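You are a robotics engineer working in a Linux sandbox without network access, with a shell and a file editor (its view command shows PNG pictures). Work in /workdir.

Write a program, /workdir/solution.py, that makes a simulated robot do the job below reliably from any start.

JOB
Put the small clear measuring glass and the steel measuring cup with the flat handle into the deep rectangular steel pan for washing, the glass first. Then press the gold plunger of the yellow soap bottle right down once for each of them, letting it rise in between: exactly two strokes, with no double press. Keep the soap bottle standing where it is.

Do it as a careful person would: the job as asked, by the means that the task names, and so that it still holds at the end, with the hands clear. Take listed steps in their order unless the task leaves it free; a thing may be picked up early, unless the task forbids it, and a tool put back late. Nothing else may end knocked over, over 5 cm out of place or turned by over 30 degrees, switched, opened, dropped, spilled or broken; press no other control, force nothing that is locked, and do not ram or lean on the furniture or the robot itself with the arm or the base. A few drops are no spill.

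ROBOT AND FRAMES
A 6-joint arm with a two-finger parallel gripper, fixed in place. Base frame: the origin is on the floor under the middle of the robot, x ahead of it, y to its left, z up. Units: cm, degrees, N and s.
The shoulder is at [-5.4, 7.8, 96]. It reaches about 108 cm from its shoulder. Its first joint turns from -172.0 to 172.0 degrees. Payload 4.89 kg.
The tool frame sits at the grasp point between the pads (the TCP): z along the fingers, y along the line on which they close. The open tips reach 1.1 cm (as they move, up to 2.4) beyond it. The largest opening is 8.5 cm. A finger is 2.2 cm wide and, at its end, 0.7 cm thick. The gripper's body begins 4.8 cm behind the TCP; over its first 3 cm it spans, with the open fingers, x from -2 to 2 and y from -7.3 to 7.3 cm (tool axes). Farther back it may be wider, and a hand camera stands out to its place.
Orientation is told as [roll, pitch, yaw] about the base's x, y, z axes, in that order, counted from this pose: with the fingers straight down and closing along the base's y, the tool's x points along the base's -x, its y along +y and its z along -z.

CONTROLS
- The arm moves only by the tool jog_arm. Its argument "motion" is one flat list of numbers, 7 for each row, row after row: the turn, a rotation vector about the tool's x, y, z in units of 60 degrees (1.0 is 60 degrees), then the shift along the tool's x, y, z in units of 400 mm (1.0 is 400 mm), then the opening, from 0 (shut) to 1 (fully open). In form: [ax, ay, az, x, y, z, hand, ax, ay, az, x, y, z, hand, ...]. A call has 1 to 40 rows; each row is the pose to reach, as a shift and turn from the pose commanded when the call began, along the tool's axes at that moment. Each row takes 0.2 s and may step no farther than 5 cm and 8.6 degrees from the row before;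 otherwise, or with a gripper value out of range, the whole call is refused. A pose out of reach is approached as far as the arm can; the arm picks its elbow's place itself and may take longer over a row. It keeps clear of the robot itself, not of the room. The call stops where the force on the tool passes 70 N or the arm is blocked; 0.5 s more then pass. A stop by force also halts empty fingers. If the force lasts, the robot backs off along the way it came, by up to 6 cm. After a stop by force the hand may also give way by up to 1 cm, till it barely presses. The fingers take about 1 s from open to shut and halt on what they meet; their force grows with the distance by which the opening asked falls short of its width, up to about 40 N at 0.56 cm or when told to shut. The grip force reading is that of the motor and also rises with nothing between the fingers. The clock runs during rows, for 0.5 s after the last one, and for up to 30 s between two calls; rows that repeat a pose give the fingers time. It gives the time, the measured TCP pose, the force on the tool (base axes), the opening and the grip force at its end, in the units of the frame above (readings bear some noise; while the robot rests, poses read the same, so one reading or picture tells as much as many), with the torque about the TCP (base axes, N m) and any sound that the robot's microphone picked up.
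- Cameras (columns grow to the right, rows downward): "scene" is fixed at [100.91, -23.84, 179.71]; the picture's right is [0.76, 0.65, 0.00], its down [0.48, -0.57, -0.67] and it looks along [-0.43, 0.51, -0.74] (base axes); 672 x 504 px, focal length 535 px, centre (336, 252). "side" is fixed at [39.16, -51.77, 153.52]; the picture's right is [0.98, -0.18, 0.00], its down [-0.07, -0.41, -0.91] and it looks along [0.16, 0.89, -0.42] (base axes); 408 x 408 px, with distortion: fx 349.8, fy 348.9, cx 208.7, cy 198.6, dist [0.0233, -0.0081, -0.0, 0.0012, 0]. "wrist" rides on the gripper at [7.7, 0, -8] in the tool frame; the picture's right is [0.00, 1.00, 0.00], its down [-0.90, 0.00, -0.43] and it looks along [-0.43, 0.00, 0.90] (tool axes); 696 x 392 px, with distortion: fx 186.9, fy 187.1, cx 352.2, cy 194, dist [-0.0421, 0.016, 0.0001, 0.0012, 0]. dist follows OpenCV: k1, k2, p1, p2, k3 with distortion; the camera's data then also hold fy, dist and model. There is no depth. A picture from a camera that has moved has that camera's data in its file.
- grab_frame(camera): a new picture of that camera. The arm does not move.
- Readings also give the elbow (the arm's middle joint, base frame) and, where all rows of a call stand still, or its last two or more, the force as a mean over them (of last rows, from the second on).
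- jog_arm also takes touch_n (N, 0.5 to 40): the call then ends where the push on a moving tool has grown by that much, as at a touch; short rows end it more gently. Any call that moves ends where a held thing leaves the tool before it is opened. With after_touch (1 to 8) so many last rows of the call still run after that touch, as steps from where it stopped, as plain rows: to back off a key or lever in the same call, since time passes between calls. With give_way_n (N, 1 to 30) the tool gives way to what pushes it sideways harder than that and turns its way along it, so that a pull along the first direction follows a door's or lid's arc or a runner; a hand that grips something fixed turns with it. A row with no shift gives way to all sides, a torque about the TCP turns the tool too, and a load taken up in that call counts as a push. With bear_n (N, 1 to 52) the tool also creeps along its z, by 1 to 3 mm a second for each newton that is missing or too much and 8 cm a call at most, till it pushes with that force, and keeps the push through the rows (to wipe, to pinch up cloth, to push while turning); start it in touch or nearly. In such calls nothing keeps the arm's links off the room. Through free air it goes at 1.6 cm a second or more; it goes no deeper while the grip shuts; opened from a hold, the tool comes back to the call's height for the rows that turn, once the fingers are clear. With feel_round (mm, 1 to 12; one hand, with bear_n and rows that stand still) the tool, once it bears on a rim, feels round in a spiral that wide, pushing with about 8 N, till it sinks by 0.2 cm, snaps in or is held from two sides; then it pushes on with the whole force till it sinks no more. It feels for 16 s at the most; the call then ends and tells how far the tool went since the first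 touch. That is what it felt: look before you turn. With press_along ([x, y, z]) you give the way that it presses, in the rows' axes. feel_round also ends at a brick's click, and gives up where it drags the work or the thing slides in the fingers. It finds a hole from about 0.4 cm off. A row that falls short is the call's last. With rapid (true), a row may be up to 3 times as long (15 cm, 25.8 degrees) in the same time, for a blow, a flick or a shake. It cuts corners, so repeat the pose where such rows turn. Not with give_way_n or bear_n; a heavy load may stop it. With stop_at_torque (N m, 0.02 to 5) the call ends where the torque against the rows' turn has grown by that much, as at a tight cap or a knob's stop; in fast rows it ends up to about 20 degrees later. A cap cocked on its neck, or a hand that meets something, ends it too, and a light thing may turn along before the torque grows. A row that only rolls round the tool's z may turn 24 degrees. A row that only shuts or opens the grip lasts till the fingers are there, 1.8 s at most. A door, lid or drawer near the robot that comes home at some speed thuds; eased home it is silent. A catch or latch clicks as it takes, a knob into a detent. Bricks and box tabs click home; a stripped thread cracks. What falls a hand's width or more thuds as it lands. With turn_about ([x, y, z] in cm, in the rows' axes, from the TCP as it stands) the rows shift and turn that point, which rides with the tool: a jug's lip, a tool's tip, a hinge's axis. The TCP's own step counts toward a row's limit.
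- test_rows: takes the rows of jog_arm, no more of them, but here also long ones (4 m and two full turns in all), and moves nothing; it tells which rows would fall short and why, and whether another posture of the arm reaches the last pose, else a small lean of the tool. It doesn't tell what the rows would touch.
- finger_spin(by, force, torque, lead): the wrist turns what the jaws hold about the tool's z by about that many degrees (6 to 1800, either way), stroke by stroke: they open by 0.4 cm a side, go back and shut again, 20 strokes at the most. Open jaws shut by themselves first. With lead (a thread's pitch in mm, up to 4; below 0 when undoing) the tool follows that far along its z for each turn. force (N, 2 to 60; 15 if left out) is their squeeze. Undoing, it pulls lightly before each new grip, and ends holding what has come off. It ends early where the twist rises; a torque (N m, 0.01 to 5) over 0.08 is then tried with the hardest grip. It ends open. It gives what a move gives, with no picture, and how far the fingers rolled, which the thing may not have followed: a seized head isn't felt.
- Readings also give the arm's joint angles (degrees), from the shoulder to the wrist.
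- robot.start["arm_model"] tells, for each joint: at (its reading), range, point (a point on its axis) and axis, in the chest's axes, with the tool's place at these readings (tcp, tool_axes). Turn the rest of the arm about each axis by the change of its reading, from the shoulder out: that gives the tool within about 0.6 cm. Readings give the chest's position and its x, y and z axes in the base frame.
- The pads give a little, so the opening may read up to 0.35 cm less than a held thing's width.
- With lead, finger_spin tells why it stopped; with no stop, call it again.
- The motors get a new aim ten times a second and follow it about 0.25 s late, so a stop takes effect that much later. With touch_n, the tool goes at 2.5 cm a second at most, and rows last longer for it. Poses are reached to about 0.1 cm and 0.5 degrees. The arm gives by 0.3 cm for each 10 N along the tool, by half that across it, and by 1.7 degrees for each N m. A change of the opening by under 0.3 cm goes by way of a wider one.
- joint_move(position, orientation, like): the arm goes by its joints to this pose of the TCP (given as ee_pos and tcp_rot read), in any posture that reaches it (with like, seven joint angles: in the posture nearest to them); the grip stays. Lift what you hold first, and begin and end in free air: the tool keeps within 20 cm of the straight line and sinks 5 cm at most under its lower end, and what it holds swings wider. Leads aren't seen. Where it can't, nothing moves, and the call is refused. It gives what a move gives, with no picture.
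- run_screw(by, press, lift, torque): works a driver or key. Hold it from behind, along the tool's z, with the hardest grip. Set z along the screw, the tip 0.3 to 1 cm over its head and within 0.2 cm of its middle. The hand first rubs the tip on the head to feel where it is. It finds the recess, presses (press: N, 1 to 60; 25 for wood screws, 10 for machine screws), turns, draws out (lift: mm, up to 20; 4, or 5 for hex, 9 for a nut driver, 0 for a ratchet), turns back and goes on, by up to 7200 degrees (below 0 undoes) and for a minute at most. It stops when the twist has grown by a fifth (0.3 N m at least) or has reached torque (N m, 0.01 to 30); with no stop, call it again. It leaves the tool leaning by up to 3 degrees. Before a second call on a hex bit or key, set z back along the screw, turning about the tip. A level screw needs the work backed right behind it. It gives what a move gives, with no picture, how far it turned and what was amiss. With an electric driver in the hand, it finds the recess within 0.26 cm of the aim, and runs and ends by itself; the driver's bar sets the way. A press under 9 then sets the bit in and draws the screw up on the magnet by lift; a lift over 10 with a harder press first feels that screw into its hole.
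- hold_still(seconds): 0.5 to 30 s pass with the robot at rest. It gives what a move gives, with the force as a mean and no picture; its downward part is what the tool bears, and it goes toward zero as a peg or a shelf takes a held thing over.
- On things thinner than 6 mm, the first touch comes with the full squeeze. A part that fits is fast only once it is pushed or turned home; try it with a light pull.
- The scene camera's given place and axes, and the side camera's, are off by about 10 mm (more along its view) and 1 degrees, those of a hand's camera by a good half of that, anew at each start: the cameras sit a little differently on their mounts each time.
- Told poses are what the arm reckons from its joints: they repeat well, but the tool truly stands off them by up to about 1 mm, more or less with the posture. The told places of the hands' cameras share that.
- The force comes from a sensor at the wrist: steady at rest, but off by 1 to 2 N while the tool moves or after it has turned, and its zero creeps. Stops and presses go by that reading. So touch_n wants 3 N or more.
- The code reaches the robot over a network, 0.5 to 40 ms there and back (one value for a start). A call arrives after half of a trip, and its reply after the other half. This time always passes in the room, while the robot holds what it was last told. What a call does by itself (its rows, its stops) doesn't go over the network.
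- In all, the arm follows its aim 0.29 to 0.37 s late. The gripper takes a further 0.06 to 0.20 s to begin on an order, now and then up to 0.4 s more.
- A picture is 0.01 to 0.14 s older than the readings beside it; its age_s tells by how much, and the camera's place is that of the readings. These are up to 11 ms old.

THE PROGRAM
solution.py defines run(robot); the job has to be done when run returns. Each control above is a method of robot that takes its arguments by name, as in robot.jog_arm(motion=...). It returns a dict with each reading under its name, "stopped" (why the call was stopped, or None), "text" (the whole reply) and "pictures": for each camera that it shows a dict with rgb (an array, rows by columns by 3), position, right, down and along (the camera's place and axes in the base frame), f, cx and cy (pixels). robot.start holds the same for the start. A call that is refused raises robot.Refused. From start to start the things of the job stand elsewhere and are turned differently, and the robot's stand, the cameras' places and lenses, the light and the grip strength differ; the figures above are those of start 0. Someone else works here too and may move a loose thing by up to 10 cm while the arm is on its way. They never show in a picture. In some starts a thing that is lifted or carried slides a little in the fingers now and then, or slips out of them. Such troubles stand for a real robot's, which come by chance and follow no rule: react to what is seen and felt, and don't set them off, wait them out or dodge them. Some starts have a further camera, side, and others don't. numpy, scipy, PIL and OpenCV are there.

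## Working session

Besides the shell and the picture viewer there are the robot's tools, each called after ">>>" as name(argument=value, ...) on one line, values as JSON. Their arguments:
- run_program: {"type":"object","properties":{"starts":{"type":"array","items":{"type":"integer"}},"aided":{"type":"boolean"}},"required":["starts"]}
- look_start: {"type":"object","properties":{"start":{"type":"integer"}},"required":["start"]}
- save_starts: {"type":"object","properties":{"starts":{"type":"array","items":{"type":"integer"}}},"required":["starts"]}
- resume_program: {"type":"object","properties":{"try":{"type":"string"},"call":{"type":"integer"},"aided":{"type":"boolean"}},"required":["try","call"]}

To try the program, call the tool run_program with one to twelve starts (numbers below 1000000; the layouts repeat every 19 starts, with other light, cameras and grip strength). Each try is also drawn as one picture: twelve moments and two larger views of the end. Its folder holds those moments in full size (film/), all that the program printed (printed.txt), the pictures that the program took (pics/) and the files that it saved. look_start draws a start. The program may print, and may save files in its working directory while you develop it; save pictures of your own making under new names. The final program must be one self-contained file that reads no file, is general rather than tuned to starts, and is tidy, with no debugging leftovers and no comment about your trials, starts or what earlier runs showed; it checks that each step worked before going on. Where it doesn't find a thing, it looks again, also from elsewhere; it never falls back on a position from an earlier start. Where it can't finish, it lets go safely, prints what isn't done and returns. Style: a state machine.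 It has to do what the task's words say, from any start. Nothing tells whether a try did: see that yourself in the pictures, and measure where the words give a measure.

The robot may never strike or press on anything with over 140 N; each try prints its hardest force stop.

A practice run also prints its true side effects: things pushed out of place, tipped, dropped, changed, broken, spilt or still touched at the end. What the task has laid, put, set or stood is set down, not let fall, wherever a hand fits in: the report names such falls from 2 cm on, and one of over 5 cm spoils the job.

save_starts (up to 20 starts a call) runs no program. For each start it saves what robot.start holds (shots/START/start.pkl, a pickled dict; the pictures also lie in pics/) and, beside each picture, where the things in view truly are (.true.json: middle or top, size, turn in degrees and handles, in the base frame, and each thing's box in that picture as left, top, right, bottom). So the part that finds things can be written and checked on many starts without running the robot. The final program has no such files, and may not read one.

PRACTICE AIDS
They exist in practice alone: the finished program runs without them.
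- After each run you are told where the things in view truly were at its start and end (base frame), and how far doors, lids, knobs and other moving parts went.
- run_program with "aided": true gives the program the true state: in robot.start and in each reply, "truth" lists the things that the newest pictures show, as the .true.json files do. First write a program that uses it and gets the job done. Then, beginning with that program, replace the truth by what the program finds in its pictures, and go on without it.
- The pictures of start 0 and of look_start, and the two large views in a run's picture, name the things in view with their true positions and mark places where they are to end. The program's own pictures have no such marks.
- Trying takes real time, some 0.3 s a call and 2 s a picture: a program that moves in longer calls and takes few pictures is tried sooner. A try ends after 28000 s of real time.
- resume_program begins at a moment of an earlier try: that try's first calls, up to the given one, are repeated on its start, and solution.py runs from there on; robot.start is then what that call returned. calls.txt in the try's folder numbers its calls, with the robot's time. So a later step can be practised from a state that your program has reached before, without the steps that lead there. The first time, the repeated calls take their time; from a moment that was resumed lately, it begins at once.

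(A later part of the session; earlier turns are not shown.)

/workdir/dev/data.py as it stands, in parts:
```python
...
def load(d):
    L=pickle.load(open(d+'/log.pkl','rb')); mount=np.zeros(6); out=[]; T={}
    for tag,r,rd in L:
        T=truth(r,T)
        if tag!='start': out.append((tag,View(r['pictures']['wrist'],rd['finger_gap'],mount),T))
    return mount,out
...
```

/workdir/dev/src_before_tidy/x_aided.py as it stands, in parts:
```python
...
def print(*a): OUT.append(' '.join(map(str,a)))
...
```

>>> run_program(starts=[122,123,124,125,126,127,128,129,130,131,132,140])

```text
start 122: the program ran to its end; ended at 177 s after 80 calls; force stops 0; side effects: none; picture: runs/022_start122/film.png
truly, at the start (base frame, cm): measuring glass middle [96.4, 11.9, 98.2], turned -140.0 degrees; steel pan middle [48.5, 48.5, 99.0], turned -45.0 degrees; measuring cup middle [65.8, 18.8, 96.6], turned -101.0 degrees; soap pump middle [59.4, 45.1, 110.8], slid to -0.0 (shut 0.0, open 1.2)
truly, at the end (base frame, cm): measuring glass middle [47.5, 56.0, 98.6], turned -100.0 degrees; steel pan middle [48.5, 48.5, 99.0], turned -45.0 degrees; measuring cup middle [47.8, 42.5, 97.0], turned -70.0 degrees; soap pump middle [59.4, 45.1, 110.8], slid to -0.0 (shut 0.0, open 1.2); soap bottle middle [60.2, 45.3, 101.3], turned -45.0 degrees
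truly, parts that move: soap pump slides from 0 (shut) to 12 (open) mm: -0 at the start, -0 to 12 on the way, -0 at the end; front right hob knob turns from 0 (shut) to 240 (open) degrees: 0 at the start, 0 to 0 on the way, 0 at the end; front left hob knob turns from 0 (shut) to 240 (open) degrees: 0 at the start, 0 to 0 on the way, 0 at the end; rear left hob knob turns from 0 (shut) to 240 (open) degrees: 0 at the start, 0 to 0 on the way, 0 at the end; kitchen scale tare button slides from 0 (shut) to 2 (open) mm: -0 at the start, -0 to -0 on the way, -0 at the end
Done.

start 123: the program ran to its end; ended at 216 s after 93 calls; force stops 0; side effects: none; picture: runs/022_start123/film.png
truly, at the start (base frame, cm): measuring glass middle [90.9, 16.6, 98.2], turned -38.0 degrees; steel pan middle [60.3, 55.7, 99.0], turned -45.0 degrees; measuring cup middle [77.5, 32.9, 96.6], turned -66.0 degrees; soap pump middle [71.2, 52.2, 110.8], slid to -0.0 (shut 0.0, open 1.2)
truly, at the end (base frame, cm): measuring glass middle [58.1, 61.9, 98.6], turned -49.0 degrees; steel pan middle [60.3, 55.7, 99.0], turned -45.0 degrees; measuring cup middle [60.7, 50.1, 97.0], turned -55.0 degrees; soap pump middle [71.2, 52.2, 110.8], slid to -0.0 (shut 0.0, open 1.2); soap bottle middle [71.9, 52.5, 101.3], turned -45.0 degrees
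truly, parts that move: soap pump slides from 0 (shut) to 12 (open) mm: -0 at the start, -0 to 12 on the way, -0 at the end; front right hob knob turns from 0 (shut) to 240 (open) degrees: 0 at the start, 0 to 0 on the way, 0 at the end; front left hob knob turns from 0 (shut) to 240 (open) degrees: 0 at the start, 0 to 0 on the way, 0 at the end; utensil drawer slides from 0 (shut) to 340 (open) mm: 0 at the start, 0 to 0 on the way, 0 at the end; kitchen scale tare button slides from 0 (shut) to 2 (open) mm: -0 at the start, -0 to -0 on the way, -0 at the end
Setback in carry: stopped in row 7: the held thing left the tool; the commanded pose is now the measured one
Done.

start 124: the program ran to its end; ended at 198 s after 87 calls; force stops 0; side effects: none; picture: runs/022_start124/film.png
truly, at the start (base frame, cm): measuring glass middle [87.2, -2.7, 98.2], turned -104.0 degrees; steel pan middle [68.6, 40.3, 99.0], turned -45.0 degrees; measuring cup middle [90.0, 22.1, 96.6], turned 45.0 degrees; soap pump middle [79.5, 36.9, 110.8], slid to -0.0 (shut 0.0, open 1.2)
truly, at the end (base frame, cm): measuring glass middle [65.4, 47.6, 98.6], turned -133.0 degrees; steel pan middle [68.6, 40.3, 99.0], turned -45.0 degrees; measuring cup middle [68.8, 39.1, 97.0], turned 50.0 degrees; soap pump middle [79.5, 36.9, 110.8], slid to -0.0 (shut 0.0, open 1.2); soap bottle middle [80.2, 37.2, 101.3], turned -45.0 degrees; front right hob knob middle [103.1, 35.0, 95.6], turned to 0.0 degrees (shut 0.0, open 240.0)
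truly, parts that move: soap pump slides from 0 (shut) to 12 (open) mm: -0 at the start, -0 to 12 on the way, -0 at the end; front right hob knob turns from 0 (shut) to 240 (open) degrees: 0 at the start, 0 to 0 on the way, 0 at the end; front left hob knob turns from 0 (shut) to 240 (open) degrees: 0 at the start, 0 to 0 on the way, 0 at the end; rear left hob knob turns from 0 (shut) to 240 (open) degrees: 0 at the start, 0 to 0 on the way, 0 at the end
Done.

start 125: the program ran to its end; ended at 189 s after 82 calls; force stops 0; side effects: none; picture: runs/022_start125/film.png
truly, at the start (base frame, cm): measuring glass middle [93.9, -9.7, 98.2], turned 96.0 degrees; steel pan middle [57.3, 44.6, 99.0], turned -45.0 degrees; measuring cup middle [78.6, 26.4, 96.6], turned 45.0 degrees; soap pump middle [68.2, 41.1, 110.8], slid to -0.0 (shut 0.0, open 1.2)
truly, at the end (base frame, cm): measuring glass middle [56.3, 52.1, 98.6], turned 116.0 degrees; steel pan middle [57.3, 44.6, 99.0], turned -45.0 degrees; measuring cup middle [59.0, 40.4, 97.0], turned -50.0 degrees; soap pump middle [68.1, 41.1, 110.8], slid to -0.0 (shut 0.0, open 1.2); soap bottle middle [68.9, 41.4, 101.3], turned -45.0 degrees; front right hob knob middle [96.0, 35.0, 95.6], turned to 0.0 degrees (shut 0.0, open 240.0)
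truly, parts that move: soap pump slides from 0 (shut) to 12 (open) mm: -0 at the start, -0 to 12 on the way, -0 at the end; front right hob knob turns from 0 (shut) to 240 (open) degrees: 0 at the start, 0 to 0 on the way, 0 at the end; front left hob knob turns from 0 (shut) to 240 (open) degrees: 0 at the start, 0 to 0 on the way, 0 at the end; rear left hob knob turns from 0 (shut) to 240 (open) degrees: 0 at the start, 0 to 0 on the way, 0 at the end
Done.

start 126: the program ran to its end; ended at 200 s after 88 calls; force stops 0; side effects: none; picture: runs/022_start126/film.png
truly, at the start (base frame, cm): measuring glass middle [94.2, 22.9, 98.2], turned -97.0 degrees; steel pan middle [54.6, 47.6, 99.0], turned -45.0 degrees; measuring cup middle [70.9, 25.6, 96.6], turned 156.0 degrees; soap pump middle [65.5, 44.2, 110.8], slid to -0.0 (shut 0.0, open 1.2)
truly, at the end (base frame, cm): measuring glass middle [52.7, 56.0, 98.6], turned -37.0 degrees; steel pan middle [54.6, 47.6, 99.0], turned -45.0 degrees; measuring cup middle [50.4, 49.3, 97.0], turned 139.0 degrees; soap pump middle [65.5, 44.1, 110.8], slid to -0.0 (shut 0.0, open 1.2); soap bottle middle [66.3, 44.4, 101.3], turned -45.0 degrees
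truly, parts that move: soap pump slides from 0 (shut) to 12 (open) mm: -0 at the start, -0 to 12 on the way, -0 at the end; front right hob knob turns from 0 (shut) to 240 (open) degrees: 0 at the start, 0 to 0 on the way, 0 at the end; front left hob knob turns from 0 (shut) to 240 (open) degrees: 0 at the start, 0 to 0 on the way, 0 at the end; rear left hob knob turns from 0 (shut) to 240 (open) degrees: 0 at the start, 0 to 0 on the way, 0 at the end; kitchen scale tare button slides from 0 (shut) to 2 (open) mm: -0 at the start, -0 to -0 on the way, -0 at the end
Done.

start 127: the program ran to its end; ended at 186 s after 83 calls; force stops 0; side effects: none; picture: runs/022_start127/film.png
truly, at the start (base frame, cm): measuring glass middle [70.0, 23.9, 98.2], turned 121.0 degrees; steel pan middle [56.5, 52.4, 99.0], turned -45.0 degrees; measuring cup middle [77.9, 34.2, 96.6], turned 45.0 degrees; soap pump middle [67.4, 49.0, 110.8], slid to -0.0 (shut 0.0, open 1.2)
truly, at the end (base frame, cm): measuring glass middle [55.6, 59.9, 98.6], turned 102.0 degrees; steel pan middle [56.5, 52.4, 99.0], turned -45.0 degrees; measuring cup middle [58.2, 48.2, 97.0], turned -50.0 degrees; soap pump middle [67.4, 49.0, 110.8], slid to -0.0 (shut 0.0, open 1.2); soap bottle middle [68.1, 49.2, 101.3], turned -45.0 degrees; front right hob knob middle [96.0, 42.0, 95.6], turned to 0.0 degrees (shut 0.0, open 240.0)
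truly, parts that move: soap pump slides from 0 (shut) to 12 (open) mm: -0 at the start, -0 to 12 on the way, -0 at the end; front right hob knob turns from 0 (shut) to 240 (open) degrees: 0 at the start, 0 to 0 on the way, 0 at the end; front left hob knob turns from 0 (shut) to 240 (open) degrees: 0 at the start, 0 to 0 on the way, 0 at the end; rear left hob knob turns from 0 (shut) to 240 (open) degrees: 0 at the start, 0 to 0 on the way, 0 at the end
Done.

start 128: the program ran to its end; ended at 184 s after 84 calls; force stops 0; side effects: none; picture: runs/022_start128/film.png
truly, at the start (base frame, cm): measuring glass middle [84.4, 5.3, 98.2], turned 111.0 degrees; steel pan middle [65.2, 43.7, 99.0], turned -45.0 degrees; measuring cup middle [86.6, 25.5, 96.6], turned 45.0 degrees; soap pump middle [76.1, 40.3, 110.8], slid to -0.0 (shut 0.0, open 1.2)
truly, at the end (base frame, cm): measuring glass middle [64.3, 51.2, 98.6], turned 136.0 degrees; steel pan middle [65.2, 43.7, 99.0], turned -45.0 degrees; measuring cup middle [65.2, 40.5, 97.0], turned -58.0 degrees; soap pump middle [76.1, 40.3, 110.8], slid to -0.0 (shut 0.0, open 1.2); soap bottle middle [76.8, 40.6, 101.3], turned -45.0 degrees; front right hob knob middle [99.5, 38.5, 95.6], turned to 0.0 degrees (shut 0.0, open 240.0)
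truly, parts that move: soap pump slides from 0 (shut) to 12 (open) mm: -0 at the start, -0 to 12 on the way, -0 at the end; front right hob knob turns from 0 (shut) to 240 (open) degrees: 0 at the start, 0 to 0 on the way, 0 at the end; front left hob knob turns from 0 (shut) to 240 (open) degrees: 0 at the start, 0 to 0 on the way, 0 at the end; rear left hob knob turns from 0 (shut) to 240 (open) degrees: 0 at the start, 0 to 0 on the way, 0 at the end
Done.

start 129: the program ran to its end; ended at 190 s after 82 calls; force stops 0; side effects: none; picture: runs/022_start129/film.png
truly, at the start (base frame, cm): measuring glass middle [80.0, 26.6, 98.2], turned -4.0 degrees; steel pan middle [53.0, 55.9, 99.0], turned -45.0 degrees; measuring cup middle [83.3, 43.5, 96.6], turned 142.0 degrees; soap pump middle [63.9, 52.4, 110.8], slid to -0.0 (shut 0.0, open 1.2)
truly, at the end (base frame, cm): measuring glass middle [50.0, 63.6, 98.6], turned 16.0 degrees; steel pan middle [53.0, 55.9, 99.0], turned -45.0 degrees; measuring cup middle [48.4, 56.8, 97.0], turned 131.0 degrees; soap pump middle [63.9, 52.4, 110.8], slid to -0.0 (shut 0.0, open 1.2); soap bottle middle [64.7, 52.7, 101.3], turned -45.0 degrees
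truly, parts that move: soap pump slides from 0 (shut) to 12 (open) mm: -0 at the start, -0 to 12 on the way, -0 at the end; kitchen scale tare button slides from 0 (shut) to 2 (open) mm: -0 at the start, -0 to -0 on the way, -0 at the end; front right hob knob turns from 0 (shut) to 240 (open) degrees: 0 at the start, 0 to 0 on the way, 0 at the end; front left hob knob turns from 0 (shut) to 240 (open) degrees: 0 at the start, 0 to 0 on the way, 0 at the end; rear left hob knob turns from 0 (shut) to 240 (open) degrees: 0 at the start, 0 to 0 on the way, 0 at the end; utensil drawer slides from 0 (shut) to 340 (open) mm: 0 at the start, 0 to 0 on the way, 0 at the end; rear right hob knob turns from 0 (shut) to 240 (open) degrees: 0 at the start, 0 to 0 on the way, 0 at the end
Done.

start 130: the program ran to its end; ended at 222 s after 96 calls; force stops 0; side effects: none; picture: runs/022_start130/film.png
truly, at the start (base frame, cm): measuring glass middle [80.9, 6.1, 98.2], turned -1.0 degrees; steel pan middle [67.9, 41.0, 99.0], turned -45.0 degrees; measuring cup middle [89.2, 22.8, 96.6], turned 45.0 degrees; soap pump middle [78.8, 37.6, 110.8], slid to -0.0 (shut 0.0, open 1.2)
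truly, at the end (base frame, cm): measuring glass middle [66.2, 47.5, 96.7], turned 4.0 degrees; steel pan middle [67.9, 41.0, 99.0], turned -45.0 degrees; measuring cup middle [68.4, 40.1, 97.0], turned 53.0 degrees; soap pump middle [78.7, 37.6, 110.8], slid to -0.0 (shut 0.0, open 1.2); soap bottle middle [79.5, 37.9, 101.3], turned -45.0 degrees; front right hob knob middle [99.5, 38.5, 95.6], turned to 0.0 degrees (shut 0.0, open 240.0); front left hob knob middle [105.3, 44.0, 95.6], turned to 0.0 degrees (shut 0.0, open 240.0); butter dish middle [98.7, 59.2, 96.8], turned -45.0 degrees
truly, parts that move: soap pump slides from 0 (shut) to 12 (open) mm: -0 at the start, -0 to 12 on the way, -0 at the end; front right hob knob turns from 0 (shut) to 240 (open) degrees: 0 at the start, 0 to 0 on the way, 0 at the end; front left hob knob turns from 0 (shut) to 240 (open) degrees: 0 at the start, 0 to 0 on the way, 0 at the end; rear left hob knob turns from 0 (shut) to 240 (open) degrees: 0 at the start, 0 to 0 on the way, 0 at the end
Setback in carry: stopped in row 8: the held thing left the tool; the commanded pose is now the measured one
Done.

start 131: the program ran to its end; ended at 187 s after 80 calls; force stops 0; side effects: none; picture: runs/022_start131/film.png
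truly, at the start (base frame, cm): measuring glass middle [87.3, -9.4, 98.2], turned 115.0 degrees; steel pan middle [47.9, 40.8, 99.0], turned -45.0 degrees; measuring cup middle [73.5, 26.1, 96.6], turned 171.0 degrees; soap pump middle [58.8, 37.3, 110.8], slid to -0.0 (shut 0.0, open 1.2); soap bottle middle [59.5, 37.6, 101.3], turned -45.0 degrees
truly, at the end (base frame, cm): measuring glass middle [44.6, 48.1, 98.6], turned 82.0 degrees; steel pan middle [47.9, 40.8, 99.0], turned -45.0 degrees; measuring cup middle [46.6, 40.5, 97.0], turned 63.0 degrees; soap pump middle [58.8, 37.3, 110.8], slid to -0.0 (shut 0.0, open 1.2); soap bottle middle [59.5, 37.6, 101.3], turned -45.0 degrees
truly, parts that move: soap pump slides from 0 (shut) to 12 (open) mm: -0 at the start, -0 to 12 on the way, -0 at the end; front right hob knob turns from 0 (shut) to 240 (open) degrees: 0 at the start, 0 to 0 on the way, 0 at the end; utensil drawer slides from 0 (shut) to 340 (open) mm: 0 at the start, 0 to 0 on the way, 0 at the end; front left hob knob turns from 0 (shut) to 240 (open) degrees: 0 at the start, 0 to 0 on the way, 0 at the end; rear left hob knob turns from 0 (shut) to 240 (open) degrees: 0 at the start, 0 to 0 on the way, 0 at the end
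Done.

start 132: the program ran to its end; ended at 191 s after 86 calls; force stops 0; side effects: none; picture: runs/022_start132/film.png
truly, at the start (base frame, cm): measuring glass middle [79.8, 4.0, 98.2], turned 71.0 degrees; steel pan middle [55.2, 46.6, 99.0], turned -45.0 degrees; measuring cup middle [66.9, 23.1, 96.6], turned -134.0 degrees; soap pump middle [66.1, 43.1, 110.8], slid to -0.0 (shut 0.0, open 1.2)
truly, at the end (base frame, cm): measuring glass middle [54.2, 54.1, 98.6], turned 61.0 degrees; steel pan middle [55.2, 46.6, 99.0], turned -45.0 degrees; measuring cup middle [49.3, 45.8, 97.0], turned 161.0 degrees; soap pump middle [66.1, 43.1, 110.8], slid to -0.0 (shut 0.0, open 1.2); soap bottle middle [66.9, 43.4, 101.3], turned -45.0 degrees; front right hob knob middle [96.0, 34.9, 95.6], turned to 0.0 degrees (shut 0.0, open 240.0)
truly, parts that move: soap pump slides from 0 (shut) to 12 (open) mm: -0 at the start, -0 to 12 on the way, -0 at the end; front right hob knob turns from 0 (shut) to 240 (open) degrees: 0 at the start, 0 to 0 on the way, 0 at the end; front left hob knob turns from 0 (shut) to 240 (open) degrees: 0 at the start, 0 to 0 on the way, 0 at the end; utensil drawer slides from 0 (shut) to 340 (open) mm: 0 at the start, 0 to 0 on the way, 0 at the end; kitchen scale tare button slides from 0 (shut) to 2 (open) mm: -0 at the start, -0 to -0 on the way, -0 at the end
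Done.

start 140: the program ran to its end; ended at 200 s after 88 calls; force stops 0; side effects: none; picture: runs/022_start140/film.png
truly, at the start (base frame, cm): measuring glass middle [78.8, 12.3, 98.2], turned 94.0 degrees; steel pan middle [68.4, 47.6, 99.0], turned -45.0 degrees; measuring cup middle [89.7, 29.4, 96.6], turned 45.0 degrees; soap pump middle [79.3, 44.2, 110.8], slid to -0.0 (shut 0.0, open 1.2)
truly, at the end (base frame, cm): measuring glass middle [64.2, 53.9, 98.6], turned 133.0 degrees; steel pan middle [68.4, 47.6, 99.0], turned -45.0 degrees; measuring cup middle [68.4, 49.2, 97.0], turned 60.0 degrees; soap pump middle [79.2, 44.2, 110.8], slid to -0.0 (shut 0.0, open 1.2); soap bottle middle [80.0, 44.4, 101.3], turned -45.0 degrees; front right hob knob middle [103.1, 42.0, 95.6], turned to 0.0 degrees (shut 0.0, open 240.0)
truly, parts that move: soap pump slides from 0 (shut) to 12 (open) mm: -0 at the start, -0 to 12 on the way, -0 at the end; front right hob knob turns from 0 (shut) to 240 (open) degrees: 0 at the start, 0 to 0 on the way, 0 at the end; front left hob knob turns from 0 (shut) to 240 (open) degrees: 0 at the start, 0 to 0 on the way, 0 at the end; rear left hob knob turns from 0 (shut) to 240 (open) degrees: 0 at the start, 0 to 0 on the way, 0 at the end
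Done.
```

View /workdir/runs/022_start130/film.png

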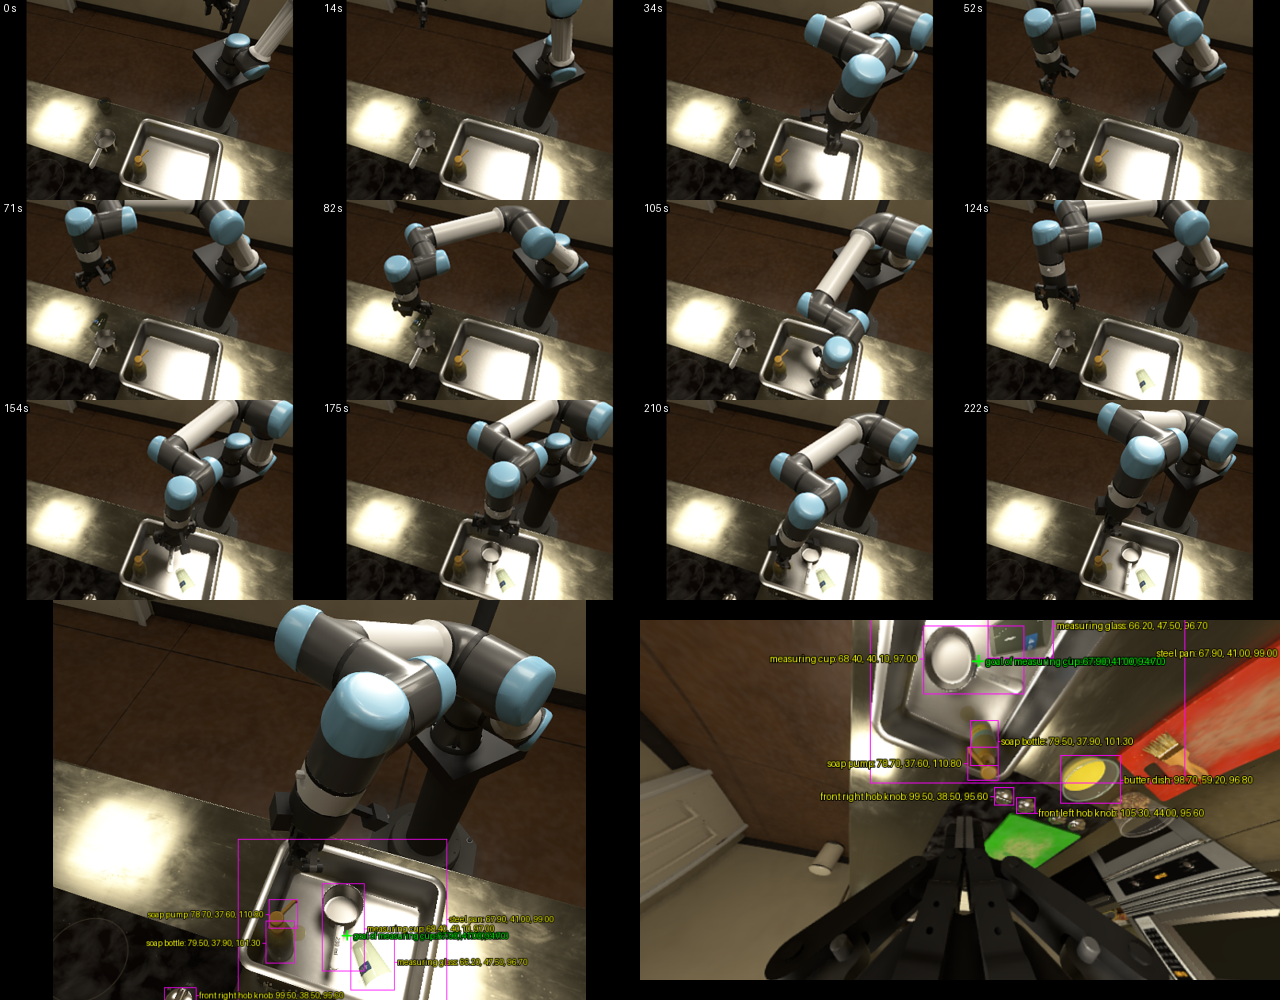

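>>> run_program(starts=[133,134,135,136,137,138,139,159,1007,2003,3001,4005])

```text
start 133: the program ran to its end; ended at 194 s after 83 calls; force stops 0; side effects: none; picture: runs/023_start133/film.png
truly, at the start (base frame, cm): measuring glass middle [81.5, 3.9, 98.2], turned -167.0 degrees; steel pan middle [58.2, 50.7, 99.0], turned -45.0 degrees; measuring cup middle [71.5, 25.7, 96.6], turned -38.0 degrees; soap pump middle [69.1, 47.2, 110.8], slid to -0.0 (shut 0.0, open 1.2)
truly, at the end (base frame, cm): measuring glass middle [57.3, 58.0, 98.6], turned -133.0 degrees; steel pan middle [58.2, 50.7, 99.0], turned -45.0 degrees; measuring cup middle [55.8, 49.1, 97.0], turned 136.0 degrees; soap pump middle [69.1, 47.2, 110.8], slid to -0.0 (shut 0.0, open 1.2); soap bottle middle [69.9, 47.5, 101.3], turned -45.0 degrees
truly, parts that move: soap pump slides from 0 (shut) to 12 (open) mm: -0 at the start, -0 to 12 on the way, -0 at the end; front right hob knob turns from 0 (shut) to 240 (open) degrees: 0 at the start, 0 to 0 on the way, 0 at the end; utensil drawer slides from 0 (shut) to 340 (open) mm: 0 at the start, 0 to 0 on the way, 0 at the end; front left hob knob turns from 0 (shut) to 240 (open) degrees: 0 at the start, 0 to 0 on the way, 0 at the end
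Done.

start 134: the program ran to its end; ended at 197 s after 87 calls; force stops 0; side effects: none; picture: runs/023_start134/film.png
truly, at the start (base frame, cm): measuring glass middle [59.0, 21.9, 98.2], turned -150.0 degrees; steel pan middle [55.6, 55.6, 99.0], turned -45.0 degrees; measuring cup middle [72.5, 27.9, 96.6], turned -45.0 degrees; soap pump middle [66.5, 52.1, 110.8], slid to -0.0 (shut 0.0, open 1.2)
truly, at the end (base frame, cm): measuring glass middle [52.5, 63.2, 98.6], turned -130.0 degrees; steel pan middle [55.6, 55.6, 99.0], turned -45.0 degrees; measuring cup middle [57.4, 51.4, 97.0], turned -49.0 degrees; soap pump middle [66.4, 52.1, 110.8], slid to -0.0 (shut 0.0, open 1.2); soap bottle middle [67.2, 52.4, 101.3], turned -45.0 degrees; butter dish middle [95.1, 55.7, 96.8], turned -45.0 degrees
truly, parts that move: soap pump slides from 0 (shut) to 12 (open) mm: -0 at the start, -0 to 12 on the way, -0 at the end; front right hob knob turns from 0 (shut) to 240 (open) degrees: 0 at the start, 0 to 0 on the way, 0 at the end; kitchen scale tare button slides from 0 (shut) to 2 (open) mm: -0 at the start, -0 to -0 on the way, -0 at the end; utensil drawer slides from 0 (shut) to 340 (open) mm: 0 at the start, 0 to 0 on the way, 0 at the end; front left hob knob turns from 0 (shut) to 240 (open) degrees: 0 at the start, 0 to 0 on the way, 0 at the end
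Done.

start 135: the program ran to its end; ended at 241 s after 113 calls; force stops 0; side effects: none; picture: runs/023_start135/film.png
truly, at the start (base frame, cm): measuring glass middle [89.5, 4.1, 98.2], turned -65.0 degrees; steel pan middle [48.3, 53.5, 99.0], turned -45.0 degrees; measuring cup middle [72.1, 26.1, 96.6], turned -76.0 degrees; soap pump middle [59.2, 50.1, 110.8], slid to -0.0 (shut 0.0, open 1.2)
truly, at the end (base frame, cm): measuring glass middle [47.3, 60.9, 98.6], turned -60.0 degrees; steel pan middle [48.3, 53.5, 99.0], turned -45.0 degrees; measuring cup middle [46.1, 50.8, 97.0], turned -68.0 degrees; soap pump middle [59.2, 50.1, 110.8], slid to -0.0 (shut 0.0, open 1.2); soap bottle middle [60.0, 50.3, 101.3], turned -45.0 degrees
truly, parts that move: soap pump slides from 0 (shut) to 12 (open) mm: -0 at the start, -0 to 12 on the way, -0 at the end; front right hob knob turns from 0 (shut) to 240 (open) degrees: 0 at the start, 0 to 0 on the way, 0 at the end; front left hob knob turns from 0 (shut) to 240 (open) degrees: 0 at the start, 0 to 0 on the way, 0 at the end; kitchen scale tare button slides from 0 (shut) to 2 (open) mm: -0 at the start, -0 to -0 on the way, -0 at the end; utensil drawer slides from 0 (shut) to 340 (open) mm: 0 at the start, 0 to 0 on the way, 0 at the end; rear left hob knob turns from 0 (shut) to 240 (open) degrees: 0 at the start, 0 to 0 on the way, 0 at the end
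Setback in carry: stopped in row 9: the held thing left the tool; the commanded pose is now the measured one
Setback in carry: stopped in row 8: the held thing left the tool; the commanded pose is now the measured one
Done.

start 136: the program ran to its end; ended at 191 s after 84 calls; force stops 0; side effects: none; picture: runs/023_start136/film.png
truly, at the start (base frame, cm): measuring glass middle [99.2, 8.2, 98.2], turned -110.0 degrees; steel pan middle [53.9, 46.8, 99.0], turned -45.0 degrees; measuring cup middle [78.9, 27.1, 96.6], turned -4.0 degrees; soap pump middle [64.8, 43.4, 110.8], slid to -0.0 (shut 0.0, open 1.2)
truly, at the end (base frame, cm): measuring glass middle [52.8, 54.2, 98.6], turned -70.0 degrees; steel pan middle [53.9, 46.8, 99.0], turned -45.0 degrees; measuring cup middle [55.0, 42.0, 97.0], turned -61.0 degrees; soap pump middle [64.8, 43.4, 110.8], slid to -0.0 (shut 0.0, open 1.2); soap bottle middle [65.5, 43.6, 101.3], turned -45.0 degrees
truly, parts that move: soap pump slides from 0 (shut) to 12 (open) mm: -0 at the start, -0 to 12 on the way, -0 at the end; front right hob knob turns from 0 (shut) to 240 (open) degrees: 0 at the start, 0 to 0 on the way, 0 at the end; front left hob knob turns from 0 (shut) to 240 (open) degrees: 0 at the start, 0 to 0 on the way, 0 at the end; utensil drawer slides from 0 (shut) to 340 (open) mm: 0 at the start, 0 to 0 on the way, 0 at the end; kitchen scale tare button slides from 0 (shut) to 2 (open) mm: -0 at the start, -0 to -0 on the way, -0 at the end
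Done.

start 137: the program ran to its end; ended at 185 s after 82 calls; force stops 0; side effects: none; picture: runs/023_start137/film.png
truly, at the start (base frame, cm): measuring glass middle [94.5, 9.9, 98.2], turned -96.0 degrees; steel pan middle [59.2, 42.6, 99.0], turned -45.0 degrees; measuring cup middle [80.6, 24.4, 96.6], turned 45.0 degrees; soap pump middle [70.1, 39.1, 110.8], slid to -0.0 (shut 0.0, open 1.2)
truly, at the end (base frame, cm): measuring glass middle [57.3, 51.2, 98.6], turned -56.0 degrees; steel pan middle [59.2, 42.6, 99.0], turned -45.0 degrees; measuring cup middle [60.0, 39.3, 97.0], turned -50.0 degrees; soap pump middle [70.1, 39.1, 110.8], slid to -0.0 (shut 0.0, open 1.2); soap bottle middle [70.9, 39.4, 101.3], turned -45.0 degrees; front right hob knob middle [92.4, 38.5, 95.6], turned to 0.0 degrees (shut 0.0, open 240.0); front left hob knob middle [98.2, 44.0, 95.6], turned to 0.0 degrees (shut 0.0, open 240.0); butter dish middle [91.6, 59.2, 96.8], turned -45.0 degrees
truly, parts that move: soap pump slides from 0 (shut) to 12 (open) mm: -0 at the start, -0 to 12 on the way, -0 at the end; front right hob knob turns from 0 (shut) to 240 (open) degrees: 0 at the start, 0 to 0 on the way, 0 at the end; front left hob knob turns from 0 (shut) to 240 (open) degrees: 0 at the start, 0 to 0 on the way, 0 at the end; rear left hob knob turns from 0 (shut) to 240 (open) degrees: 0 at the start, 0 to 0 on the way, 0 at the end
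Done.

start 138: the program ran to its end; ended at 334 s after 133 calls; force stops 0; side effects: none; picture: runs/023_start138/film.png
truly, at the start (base frame, cm): measuring glass middle [96.7, 23.5, 98.2], turned -31.0 degrees; steel pan middle [64.9, 51.1, 99.0], turned -45.0 degrees; measuring cup middle [86.3, 32.8, 96.6], turned 45.0 degrees; soap pump middle [75.8, 47.6, 110.8], slid to -0.0 (shut 0.0, open 1.2)
truly, at the end (base frame, cm): measuring glass middle [63.2, 55.4, 96.7], turned 5.0 degrees; steel pan middle [64.9, 51.1, 99.0], turned -45.0 degrees; measuring cup middle [66.3, 49.1, 97.0], turned 52.0 degrees; soap pump middle [75.8, 47.6, 110.8], slid to -0.0 (shut 0.0, open 1.2); soap bottle middle [76.6, 47.9, 101.3], turned -45.0 degrees; front right hob knob middle [103.1, 42.0, 95.6], turned to 0.0 degrees (shut 0.0, open 240.0)
truly, parts that move: soap pump slides from 0 (shut) to 12 (open) mm: -0 at the start, -0 to 12 on the way, -0 at the end; front right hob knob turns from 0 (shut) to 240 (open) degrees: 0 at the start, 0 to 0 on the way, 0 at the end; front left hob knob turns from 0 (shut) to 240 (open) degrees: 0 at the start, 0 to 0 on the way, 0 at the end; rear left hob knob turns from 0 (shut) to 240 (open) degrees: 0 at the start, 0 to 0 on the way, 0 at the end; kitchen scale tare button slides from 0 (shut) to 2 (open) mm: -0 at the start, -0 to -0 on the way, -0 at the end
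Setback in carry: stopped in row 8: the held thing left the tool; the commanded pose is now the measured one
Setback in carry: stopped in row 9: the held thing left the tool; the commanded pose is now the measured one
Done.

start 139: the program ran to its end; ended at 183 s after 82 calls; force stops 0; side effects: none; picture: runs/023_start139/film.png
truly, at the start (base frame, cm): measuring glass middle [88.2, 2.3, 98.2], turned 20.0 degrees; steel pan middle [44.0, 51.1, 99.0], turned -45.0 degrees; measuring cup middle [64.1, 33.9, 96.6], turned 30.0 degrees; soap pump middle [54.9, 47.6, 110.8], slid to -0.0 (shut 0.0, open 1.2)
truly, at the end (base frame, cm): measuring glass middle [40.9, 58.4, 98.6], turned 50.0 degrees; steel pan middle [44.0, 51.1, 99.0], turned -45.0 degrees; measuring cup middle [42.3, 45.8, 97.0], turned -70.0 degrees; soap pump middle [54.9, 47.6, 110.8], slid to -0.0 (shut 0.0, open 1.2); soap bottle middle [55.6, 47.9, 101.3], turned -45.0 degrees
truly, parts that move: soap pump slides from 0 (shut) to 12 (open) mm: -0 at the start, -0 to 12 on the way, -0 at the end; front right hob knob turns from 0 (shut) to 240 (open) degrees: 0 at the start, 0 to 0 on the way, 0 at the end; front left hob knob turns from 0 (shut) to 240 (open) degrees: 0 at the start, 0 to 0 on the way, 0 at the end; kitchen scale tare button slides from 0 (shut) to 2 (open) mm: -0 at the start, -0 to -0 on the way, -0 at the end
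Done.

start 159: the program ran to its end; ended at 191 s after 83 calls; force stops 0; side effects: none; picture: runs/023_start159/film.png
truly, at the start (base frame, cm): measuring glass middle [78.8, 12.2, 98.2], turned 94.0 degrees; steel pan middle [68.4, 47.6, 99.0], turned -45.0 degrees; measuring cup middle [89.8, 29.4, 96.6], turned 45.0 degrees; soap pump middle [79.3, 44.1, 110.8], slid to -0.0 (shut 0.0, open 1.2)
truly, at the end (base frame, cm): measuring glass middle [64.1, 54.0, 98.6], turned 92.0 degrees; steel pan middle [68.4, 47.6, 99.0], turned -45.0 degrees; measuring cup middle [68.5, 49.1, 97.0], turned 60.0 degrees; soap pump middle [79.3, 44.1, 110.8], slid to -0.0 (shut 0.0, open 1.2); soap bottle middle [80.0, 44.4, 101.3], turned -45.0 degrees; front right hob knob middle [103.1, 42.0, 95.6], turned to 0.0 degrees (shut 0.0, open 240.0)
truly, parts that move: soap pump slides from 0 (shut) to 12 (open) mm: -0 at the start, -0 to 12 on the way, -0 at the end; front right hob knob turns from 0 (shut) to 240 (open) degrees: 0 at the start, 0 to 0 on the way, 0 at the end; front left hob knob turns from 0 (shut) to 240 (open) degrees: 0 at the start, 0 to 0 on the way, 0 at the end; rear left hob knob turns from 0 (shut) to 240 (open) degrees: 0 at the start, 0 to 0 on the way, 0 at the end
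Done.

start 1007: the program ran to its end; ended at 189 s after 83 calls; force stops 0; side effects: none; picture: runs/023_start1007/film.png
truly, at the start (base frame, cm): measuring glass middle [81.5, 3.9, 98.2], turned -167.0 degrees; steel pan middle [58.3, 50.6, 99.0], turned -45.0 degrees; measuring cup middle [71.5, 25.7, 96.6], turned -38.0 degrees; soap pump middle [69.2, 47.2, 110.8], slid to -0.0 (shut 0.0, open 1.2)
truly, at the end (base frame, cm): measuring glass middle [54.9, 58.1, 98.6], turned 158.0 degrees; steel pan middle [58.3, 50.6, 99.0], turned -45.0 degrees; measuring cup middle [58.3, 46.9, 97.0], turned -42.0 degrees; soap pump middle [69.2, 47.2, 110.8], slid to -0.0 (shut 0.0, open 1.2); soap bottle middle [69.9, 47.4, 101.3], turned -45.0 degrees
truly, parts that move: soap pump slides from 0 (shut) to 12 (open) mm: -0 at the start, -0 to 12 on the way, -0 at the end; front right hob knob turns from 0 (shut) to 240 (open) degrees: 0 at the start, 0 to 0 on the way, 0 at the end; front left hob knob turns from 0 (shut) to 240 (open) degrees: 0 at the start, 0 to 0 on the way, 0 at the end
Done.

start 2003: the program ran to its end; ended at 185 s after 80 calls; force stops 0; side effects: none; picture: runs/023_start2003/film.png
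truly, at the start (base frame, cm): measuring glass middle [96.4, 11.9, 98.2], turned -140.0 degrees; steel pan middle [48.5, 48.5, 99.0], turned -45.0 degrees; measuring cup middle [65.8, 18.8, 96.6], turned -101.0 degrees; soap pump middle [59.4, 45.1, 110.8], slid to -0.0 (shut 0.0, open 1.2); soap bottle middle [60.2, 45.3, 101.3], turned -45.0 degrees
truly, at the end (base frame, cm): measuring glass middle [46.4, 57.0, 98.6], turned -40.0 degrees; steel pan middle [48.5, 48.5, 99.0], turned -45.0 degrees; measuring cup middle [47.7, 42.5, 97.0], turned -70.0 degrees; soap pump middle [59.4, 45.1, 110.8], slid to -0.0 (shut 0.0, open 1.2); soap bottle middle [60.2, 45.3, 101.3], turned -45.0 degrees
truly, parts that move: soap pump slides from 0 (shut) to 12 (open) mm: -0 at the start, -0 to 12 on the way, -0 at the end; front right hob knob turns from 0 (shut) to 240 (open) degrees: 0 at the start, 0 to 0 on the way, 0 at the end; front left hob knob turns from 0 (shut) to 240 (open) degrees: 0 at the start, 0 to 0 on the way, 0 at the end; rear left hob knob turns from 0 (shut) to 240 (open) degrees: 0 at the start, 0 to 0 on the way, 0 at the end; kitchen scale tare button slides from 0 (shut) to 2 (open) mm: -0 at the start, -0 to -0 on the way, -0 at the end
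Done.

start 3001: the program ran to its end; ended at 186 s after 82 calls; force stops 0; side effects: none; picture: runs/023_start3001/film.png
truly, at the start (base frame, cm): measuring glass middle [79.8, 4.0, 98.2], turned 71.0 degrees; steel pan middle [55.2, 46.6, 99.0], turned -45.0 degrees; measuring cup middle [66.9, 23.2, 96.6], turned -134.0 degrees; soap pump middle [66.1, 43.2, 110.8], slid to -0.0 (shut 0.0, open 1.2)
truly, at the end (base frame, cm): measuring glass middle [54.2, 54.0, 98.6], turned 101.0 degrees; steel pan middle [55.2, 46.6, 99.0], turned -45.0 degrees; measuring cup middle [53.7, 43.4, 97.0], turned -31.0 degrees; soap pump middle [66.1, 43.2, 110.8], slid to -0.0 (shut 0.0, open 1.2); soap bottle middle [66.9, 43.4, 101.3], turned -45.0 degrees; front right hob knob middle [96.0, 35.0, 95.6], turned to 0.0 degrees (shut 0.0, open 240.0)
truly, parts that move: soap pump slides from 0 (shut) to 12 (open) mm: -0 at the start, -0 to 12 on the way, -0 at the end; front right hob knob turns from 0 (shut) to 240 (open) degrees: 0 at the start, 0 to 0 on the way, 0 at the end; front left hob knob turns from 0 (shut) to 240 (open) degrees: 0 at the start, 0 to 0 on the way, 0 at the end; kitchen scale tare button slides from 0 (shut) to 2 (open) mm: -0 at the start, -0 to -0 on the way, -0 at the end
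Done.

start 4005: the program ran to its end; ended at 194 s after 83 calls; force stops 0; side effects: none; picture: runs/023_start4005/film.png
truly, at the start (base frame, cm): measuring glass middle [80.0, 26.6, 98.2], turned -4.0 degrees; steel pan middle [53.0, 55.9, 99.0], turned -45.0 degrees; measuring cup middle [83.3, 43.5, 96.6], turned 142.0 degrees; soap pump middle [63.9, 52.4, 110.8], slid to -0.0 (shut 0.0, open 1.2)
truly, at the end (base frame, cm): measuring glass middle [49.9, 63.2, 98.6], turned 16.0 degrees; steel pan middle [53.0, 55.9, 99.0], turned -45.0 degrees; measuring cup middle [53.1, 55.2, 97.0], turned 40.0 degrees; soap pump middle [63.9, 52.4, 110.8], slid to -0.0 (shut 0.0, open 1.2); soap bottle middle [64.7, 52.7, 101.3], turned -45.0 degrees
truly, parts that move: soap pump slides from 0 (shut) to 12 (open) mm: -0 at the start, -0 to 12 on the way, -0 at the end; kitchen scale tare button slides from 0 (shut) to 2 (open) mm: -0 at the start, -0 to -0 on the way, -0 at the end; front right hob knob turns from 0 (shut) to 240 (open) degrees: 0 at the start, 0 to 0 on the way, 0 at the end; front left hob knob turns from 0 (shut) to 240 (open) degrees: 0 at the start, 0 to 0 on the way, 0 at the end; rear left hob knob turns from 0 (shut) to 240 (open) degrees: 0 at the start, 0 to 0 on the way, 0 at the end; rear right hob knob turns from 0 (shut) to 240 (open) degrees: 0 at the start, 0 to 0 on the way, 0 at the end
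Done.
```

```bash
cd /workdir && python3 - <<'E'
import glob,pickle
n=[]
for d in sorted(glob.glob('runs/02[23]_start*')):
    L=[l.split() for l in open(d+'/calls.txt') if l.split()[0].isdigit()]
    t=[float(l[1]) for l in L]
    rests=sum(l[3]=='hold_still' and t[i]-t[i-1]>1.35 for i,l in enumerate(L))
    n.append((d[14:],rests,open(d+'/printed.txt').read().count('Setback in press')))
print('strokes, press setbacks:',set((a,b) for _,a,b in n),len(n))
for d in sorted(glob.glob('runs/021_start*'))[:3]:
    print(d,[' '.join(l.split()[1:2]+l.split()[-1:]) for l in open(d+'/out.txt') if l.strip().startswith('rest')])
    print('  pump before each stroke:',[{k:v for k,v in t.items() if k in('centre','slid','slid_to','position','joint','opening')} for e in pickle.load(open(d+'/log2.pkl','rb')) if e[0]=='press' for t in e[1]['truth'] if t['name']=='soap pump'])
E
cmp solution.py runs/023_start138/solution.py && echo same file; grep -n -i -E "open\(|pickle|truth|start ?[0-9]|trial|debug|TODO|print\(" solution.py; grep -n "^\s*#" solution.py | cut -c1-120
```

```text
strokes, press setbacks: {(2, 0)} 24
runs/021_start11 ['114.87 -0.4]', '112.67 15.3]', '112.66 21.3]', '117.96 -0.3]', '114.9 -0.2]', '112.68 16.6]', '112.67 21.9]', '117.92 -0.3]']
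  pump before each stroke: [{'centre': [68.2, 41.1, 110.8]}, {'centre': [68.2, 41.1, 110.8]}]
runs/021_start116 ['114.89 0.9]', '112.66 14.6]', '112.64 19.9]', '112.64 25.2]', '117.93 -0.8]', '114.85 -0.2]', '112.65 15.8]', '112.64 21.7]', '117.96 -0.5]']
  pump before each stroke: [{'centre': [59.2, 50.1, 110.8]}, {'centre': [59.2, 50.1, 110.8]}]
runs/021_start12 ['114.89 0.4]', '112.65 16.1]', '112.64 21.7]', '117.87 -0.5]', '114.92 0.1]', '112.65 14.5]', '112.64 20.0]', '112.63 25.8]', '117.87 -0.4]']
  pump before each stroke: [{'centre': [65.5, 44.2, 110.8]}, {'centre': [65.5, 44.1, 110.8]}]
same file
1046:                print(f"Setback in {state.__name__}: {trouble}")
1219:            print(f"The {self.kind} has fallen into the pan and cannot be set down anew.")
1386:        print("Not done: " + "; ".join(undone) if undone else "Done.")
15:# Shapes of the work, with heights counted from each thing's foot.
26:# The hand.
32:# A held thing may sink in the fingers by this much, and by this much more for each cm of overhang.
403:    # The point on a thing's axis that the fingers aim at, how far they go past it, by how much
404:    # the heading may differ from the thing's yaw, and the difference that costs 1 cm of room.
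729:# Each gives the parts of a thing's outline, as seen from an eye in the thing's own frame,
730:# and for each part the channel of the picture in which it shows.
734:# The score from which a match is beyond doubt.
745:    # For each channel: its smoothing in pixels, and the slope below which an edge is only grain.
931:# How far a fit may be expected to move a thing (x, y, yaw) and the camera (shift, turn).
1021:    # The stretch of counter that is searched, as seen from the arm's first joint.
1023:    # Arcs along which the hand looks it over: radius, height over the counter, azimuths.
1064:    # Moving and looking.
1166:    # The states.
```

View /workdir/runs/023_start138/film.png

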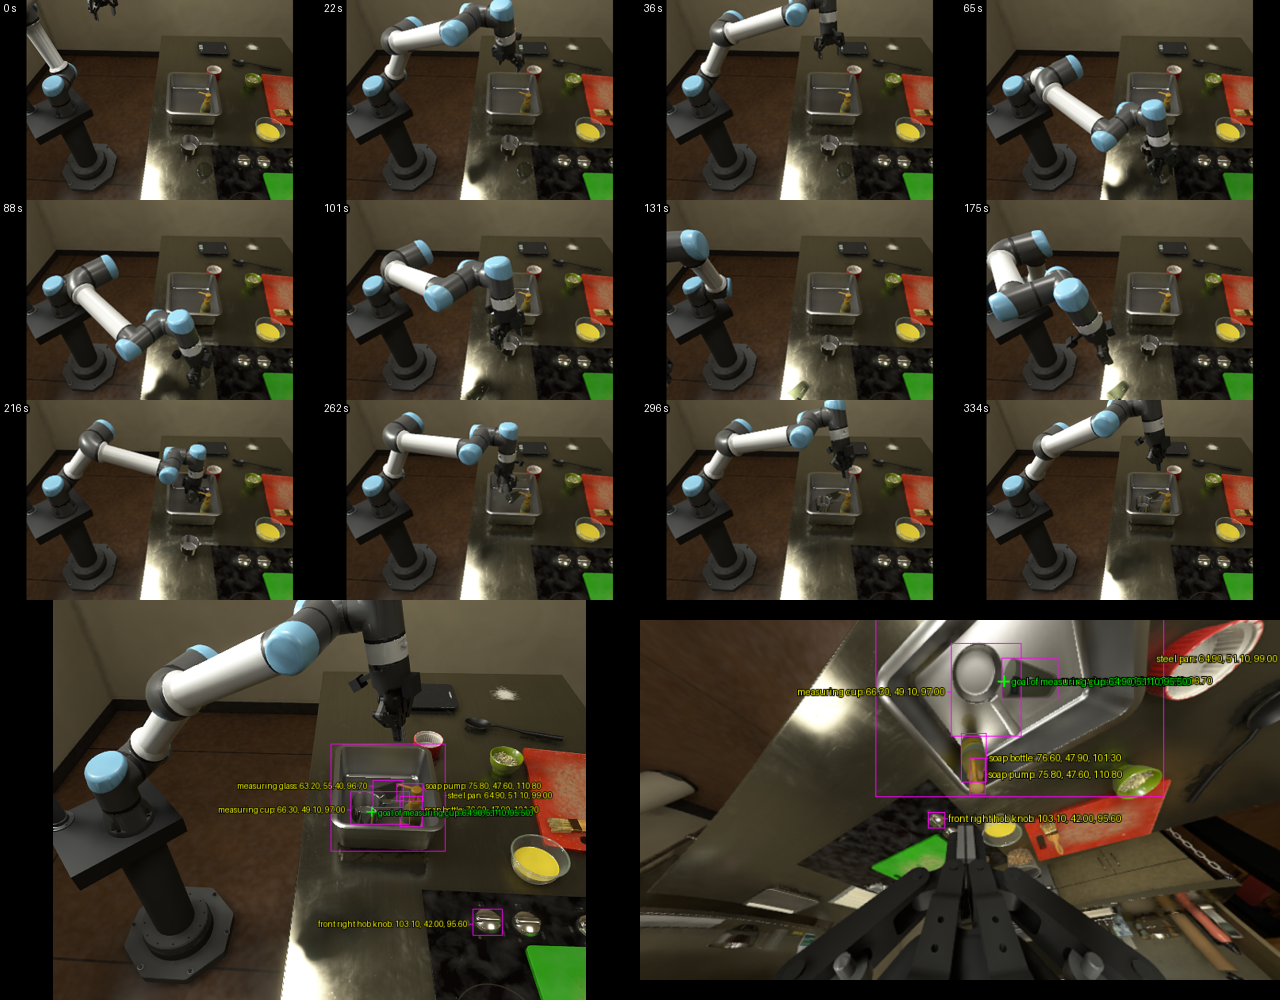

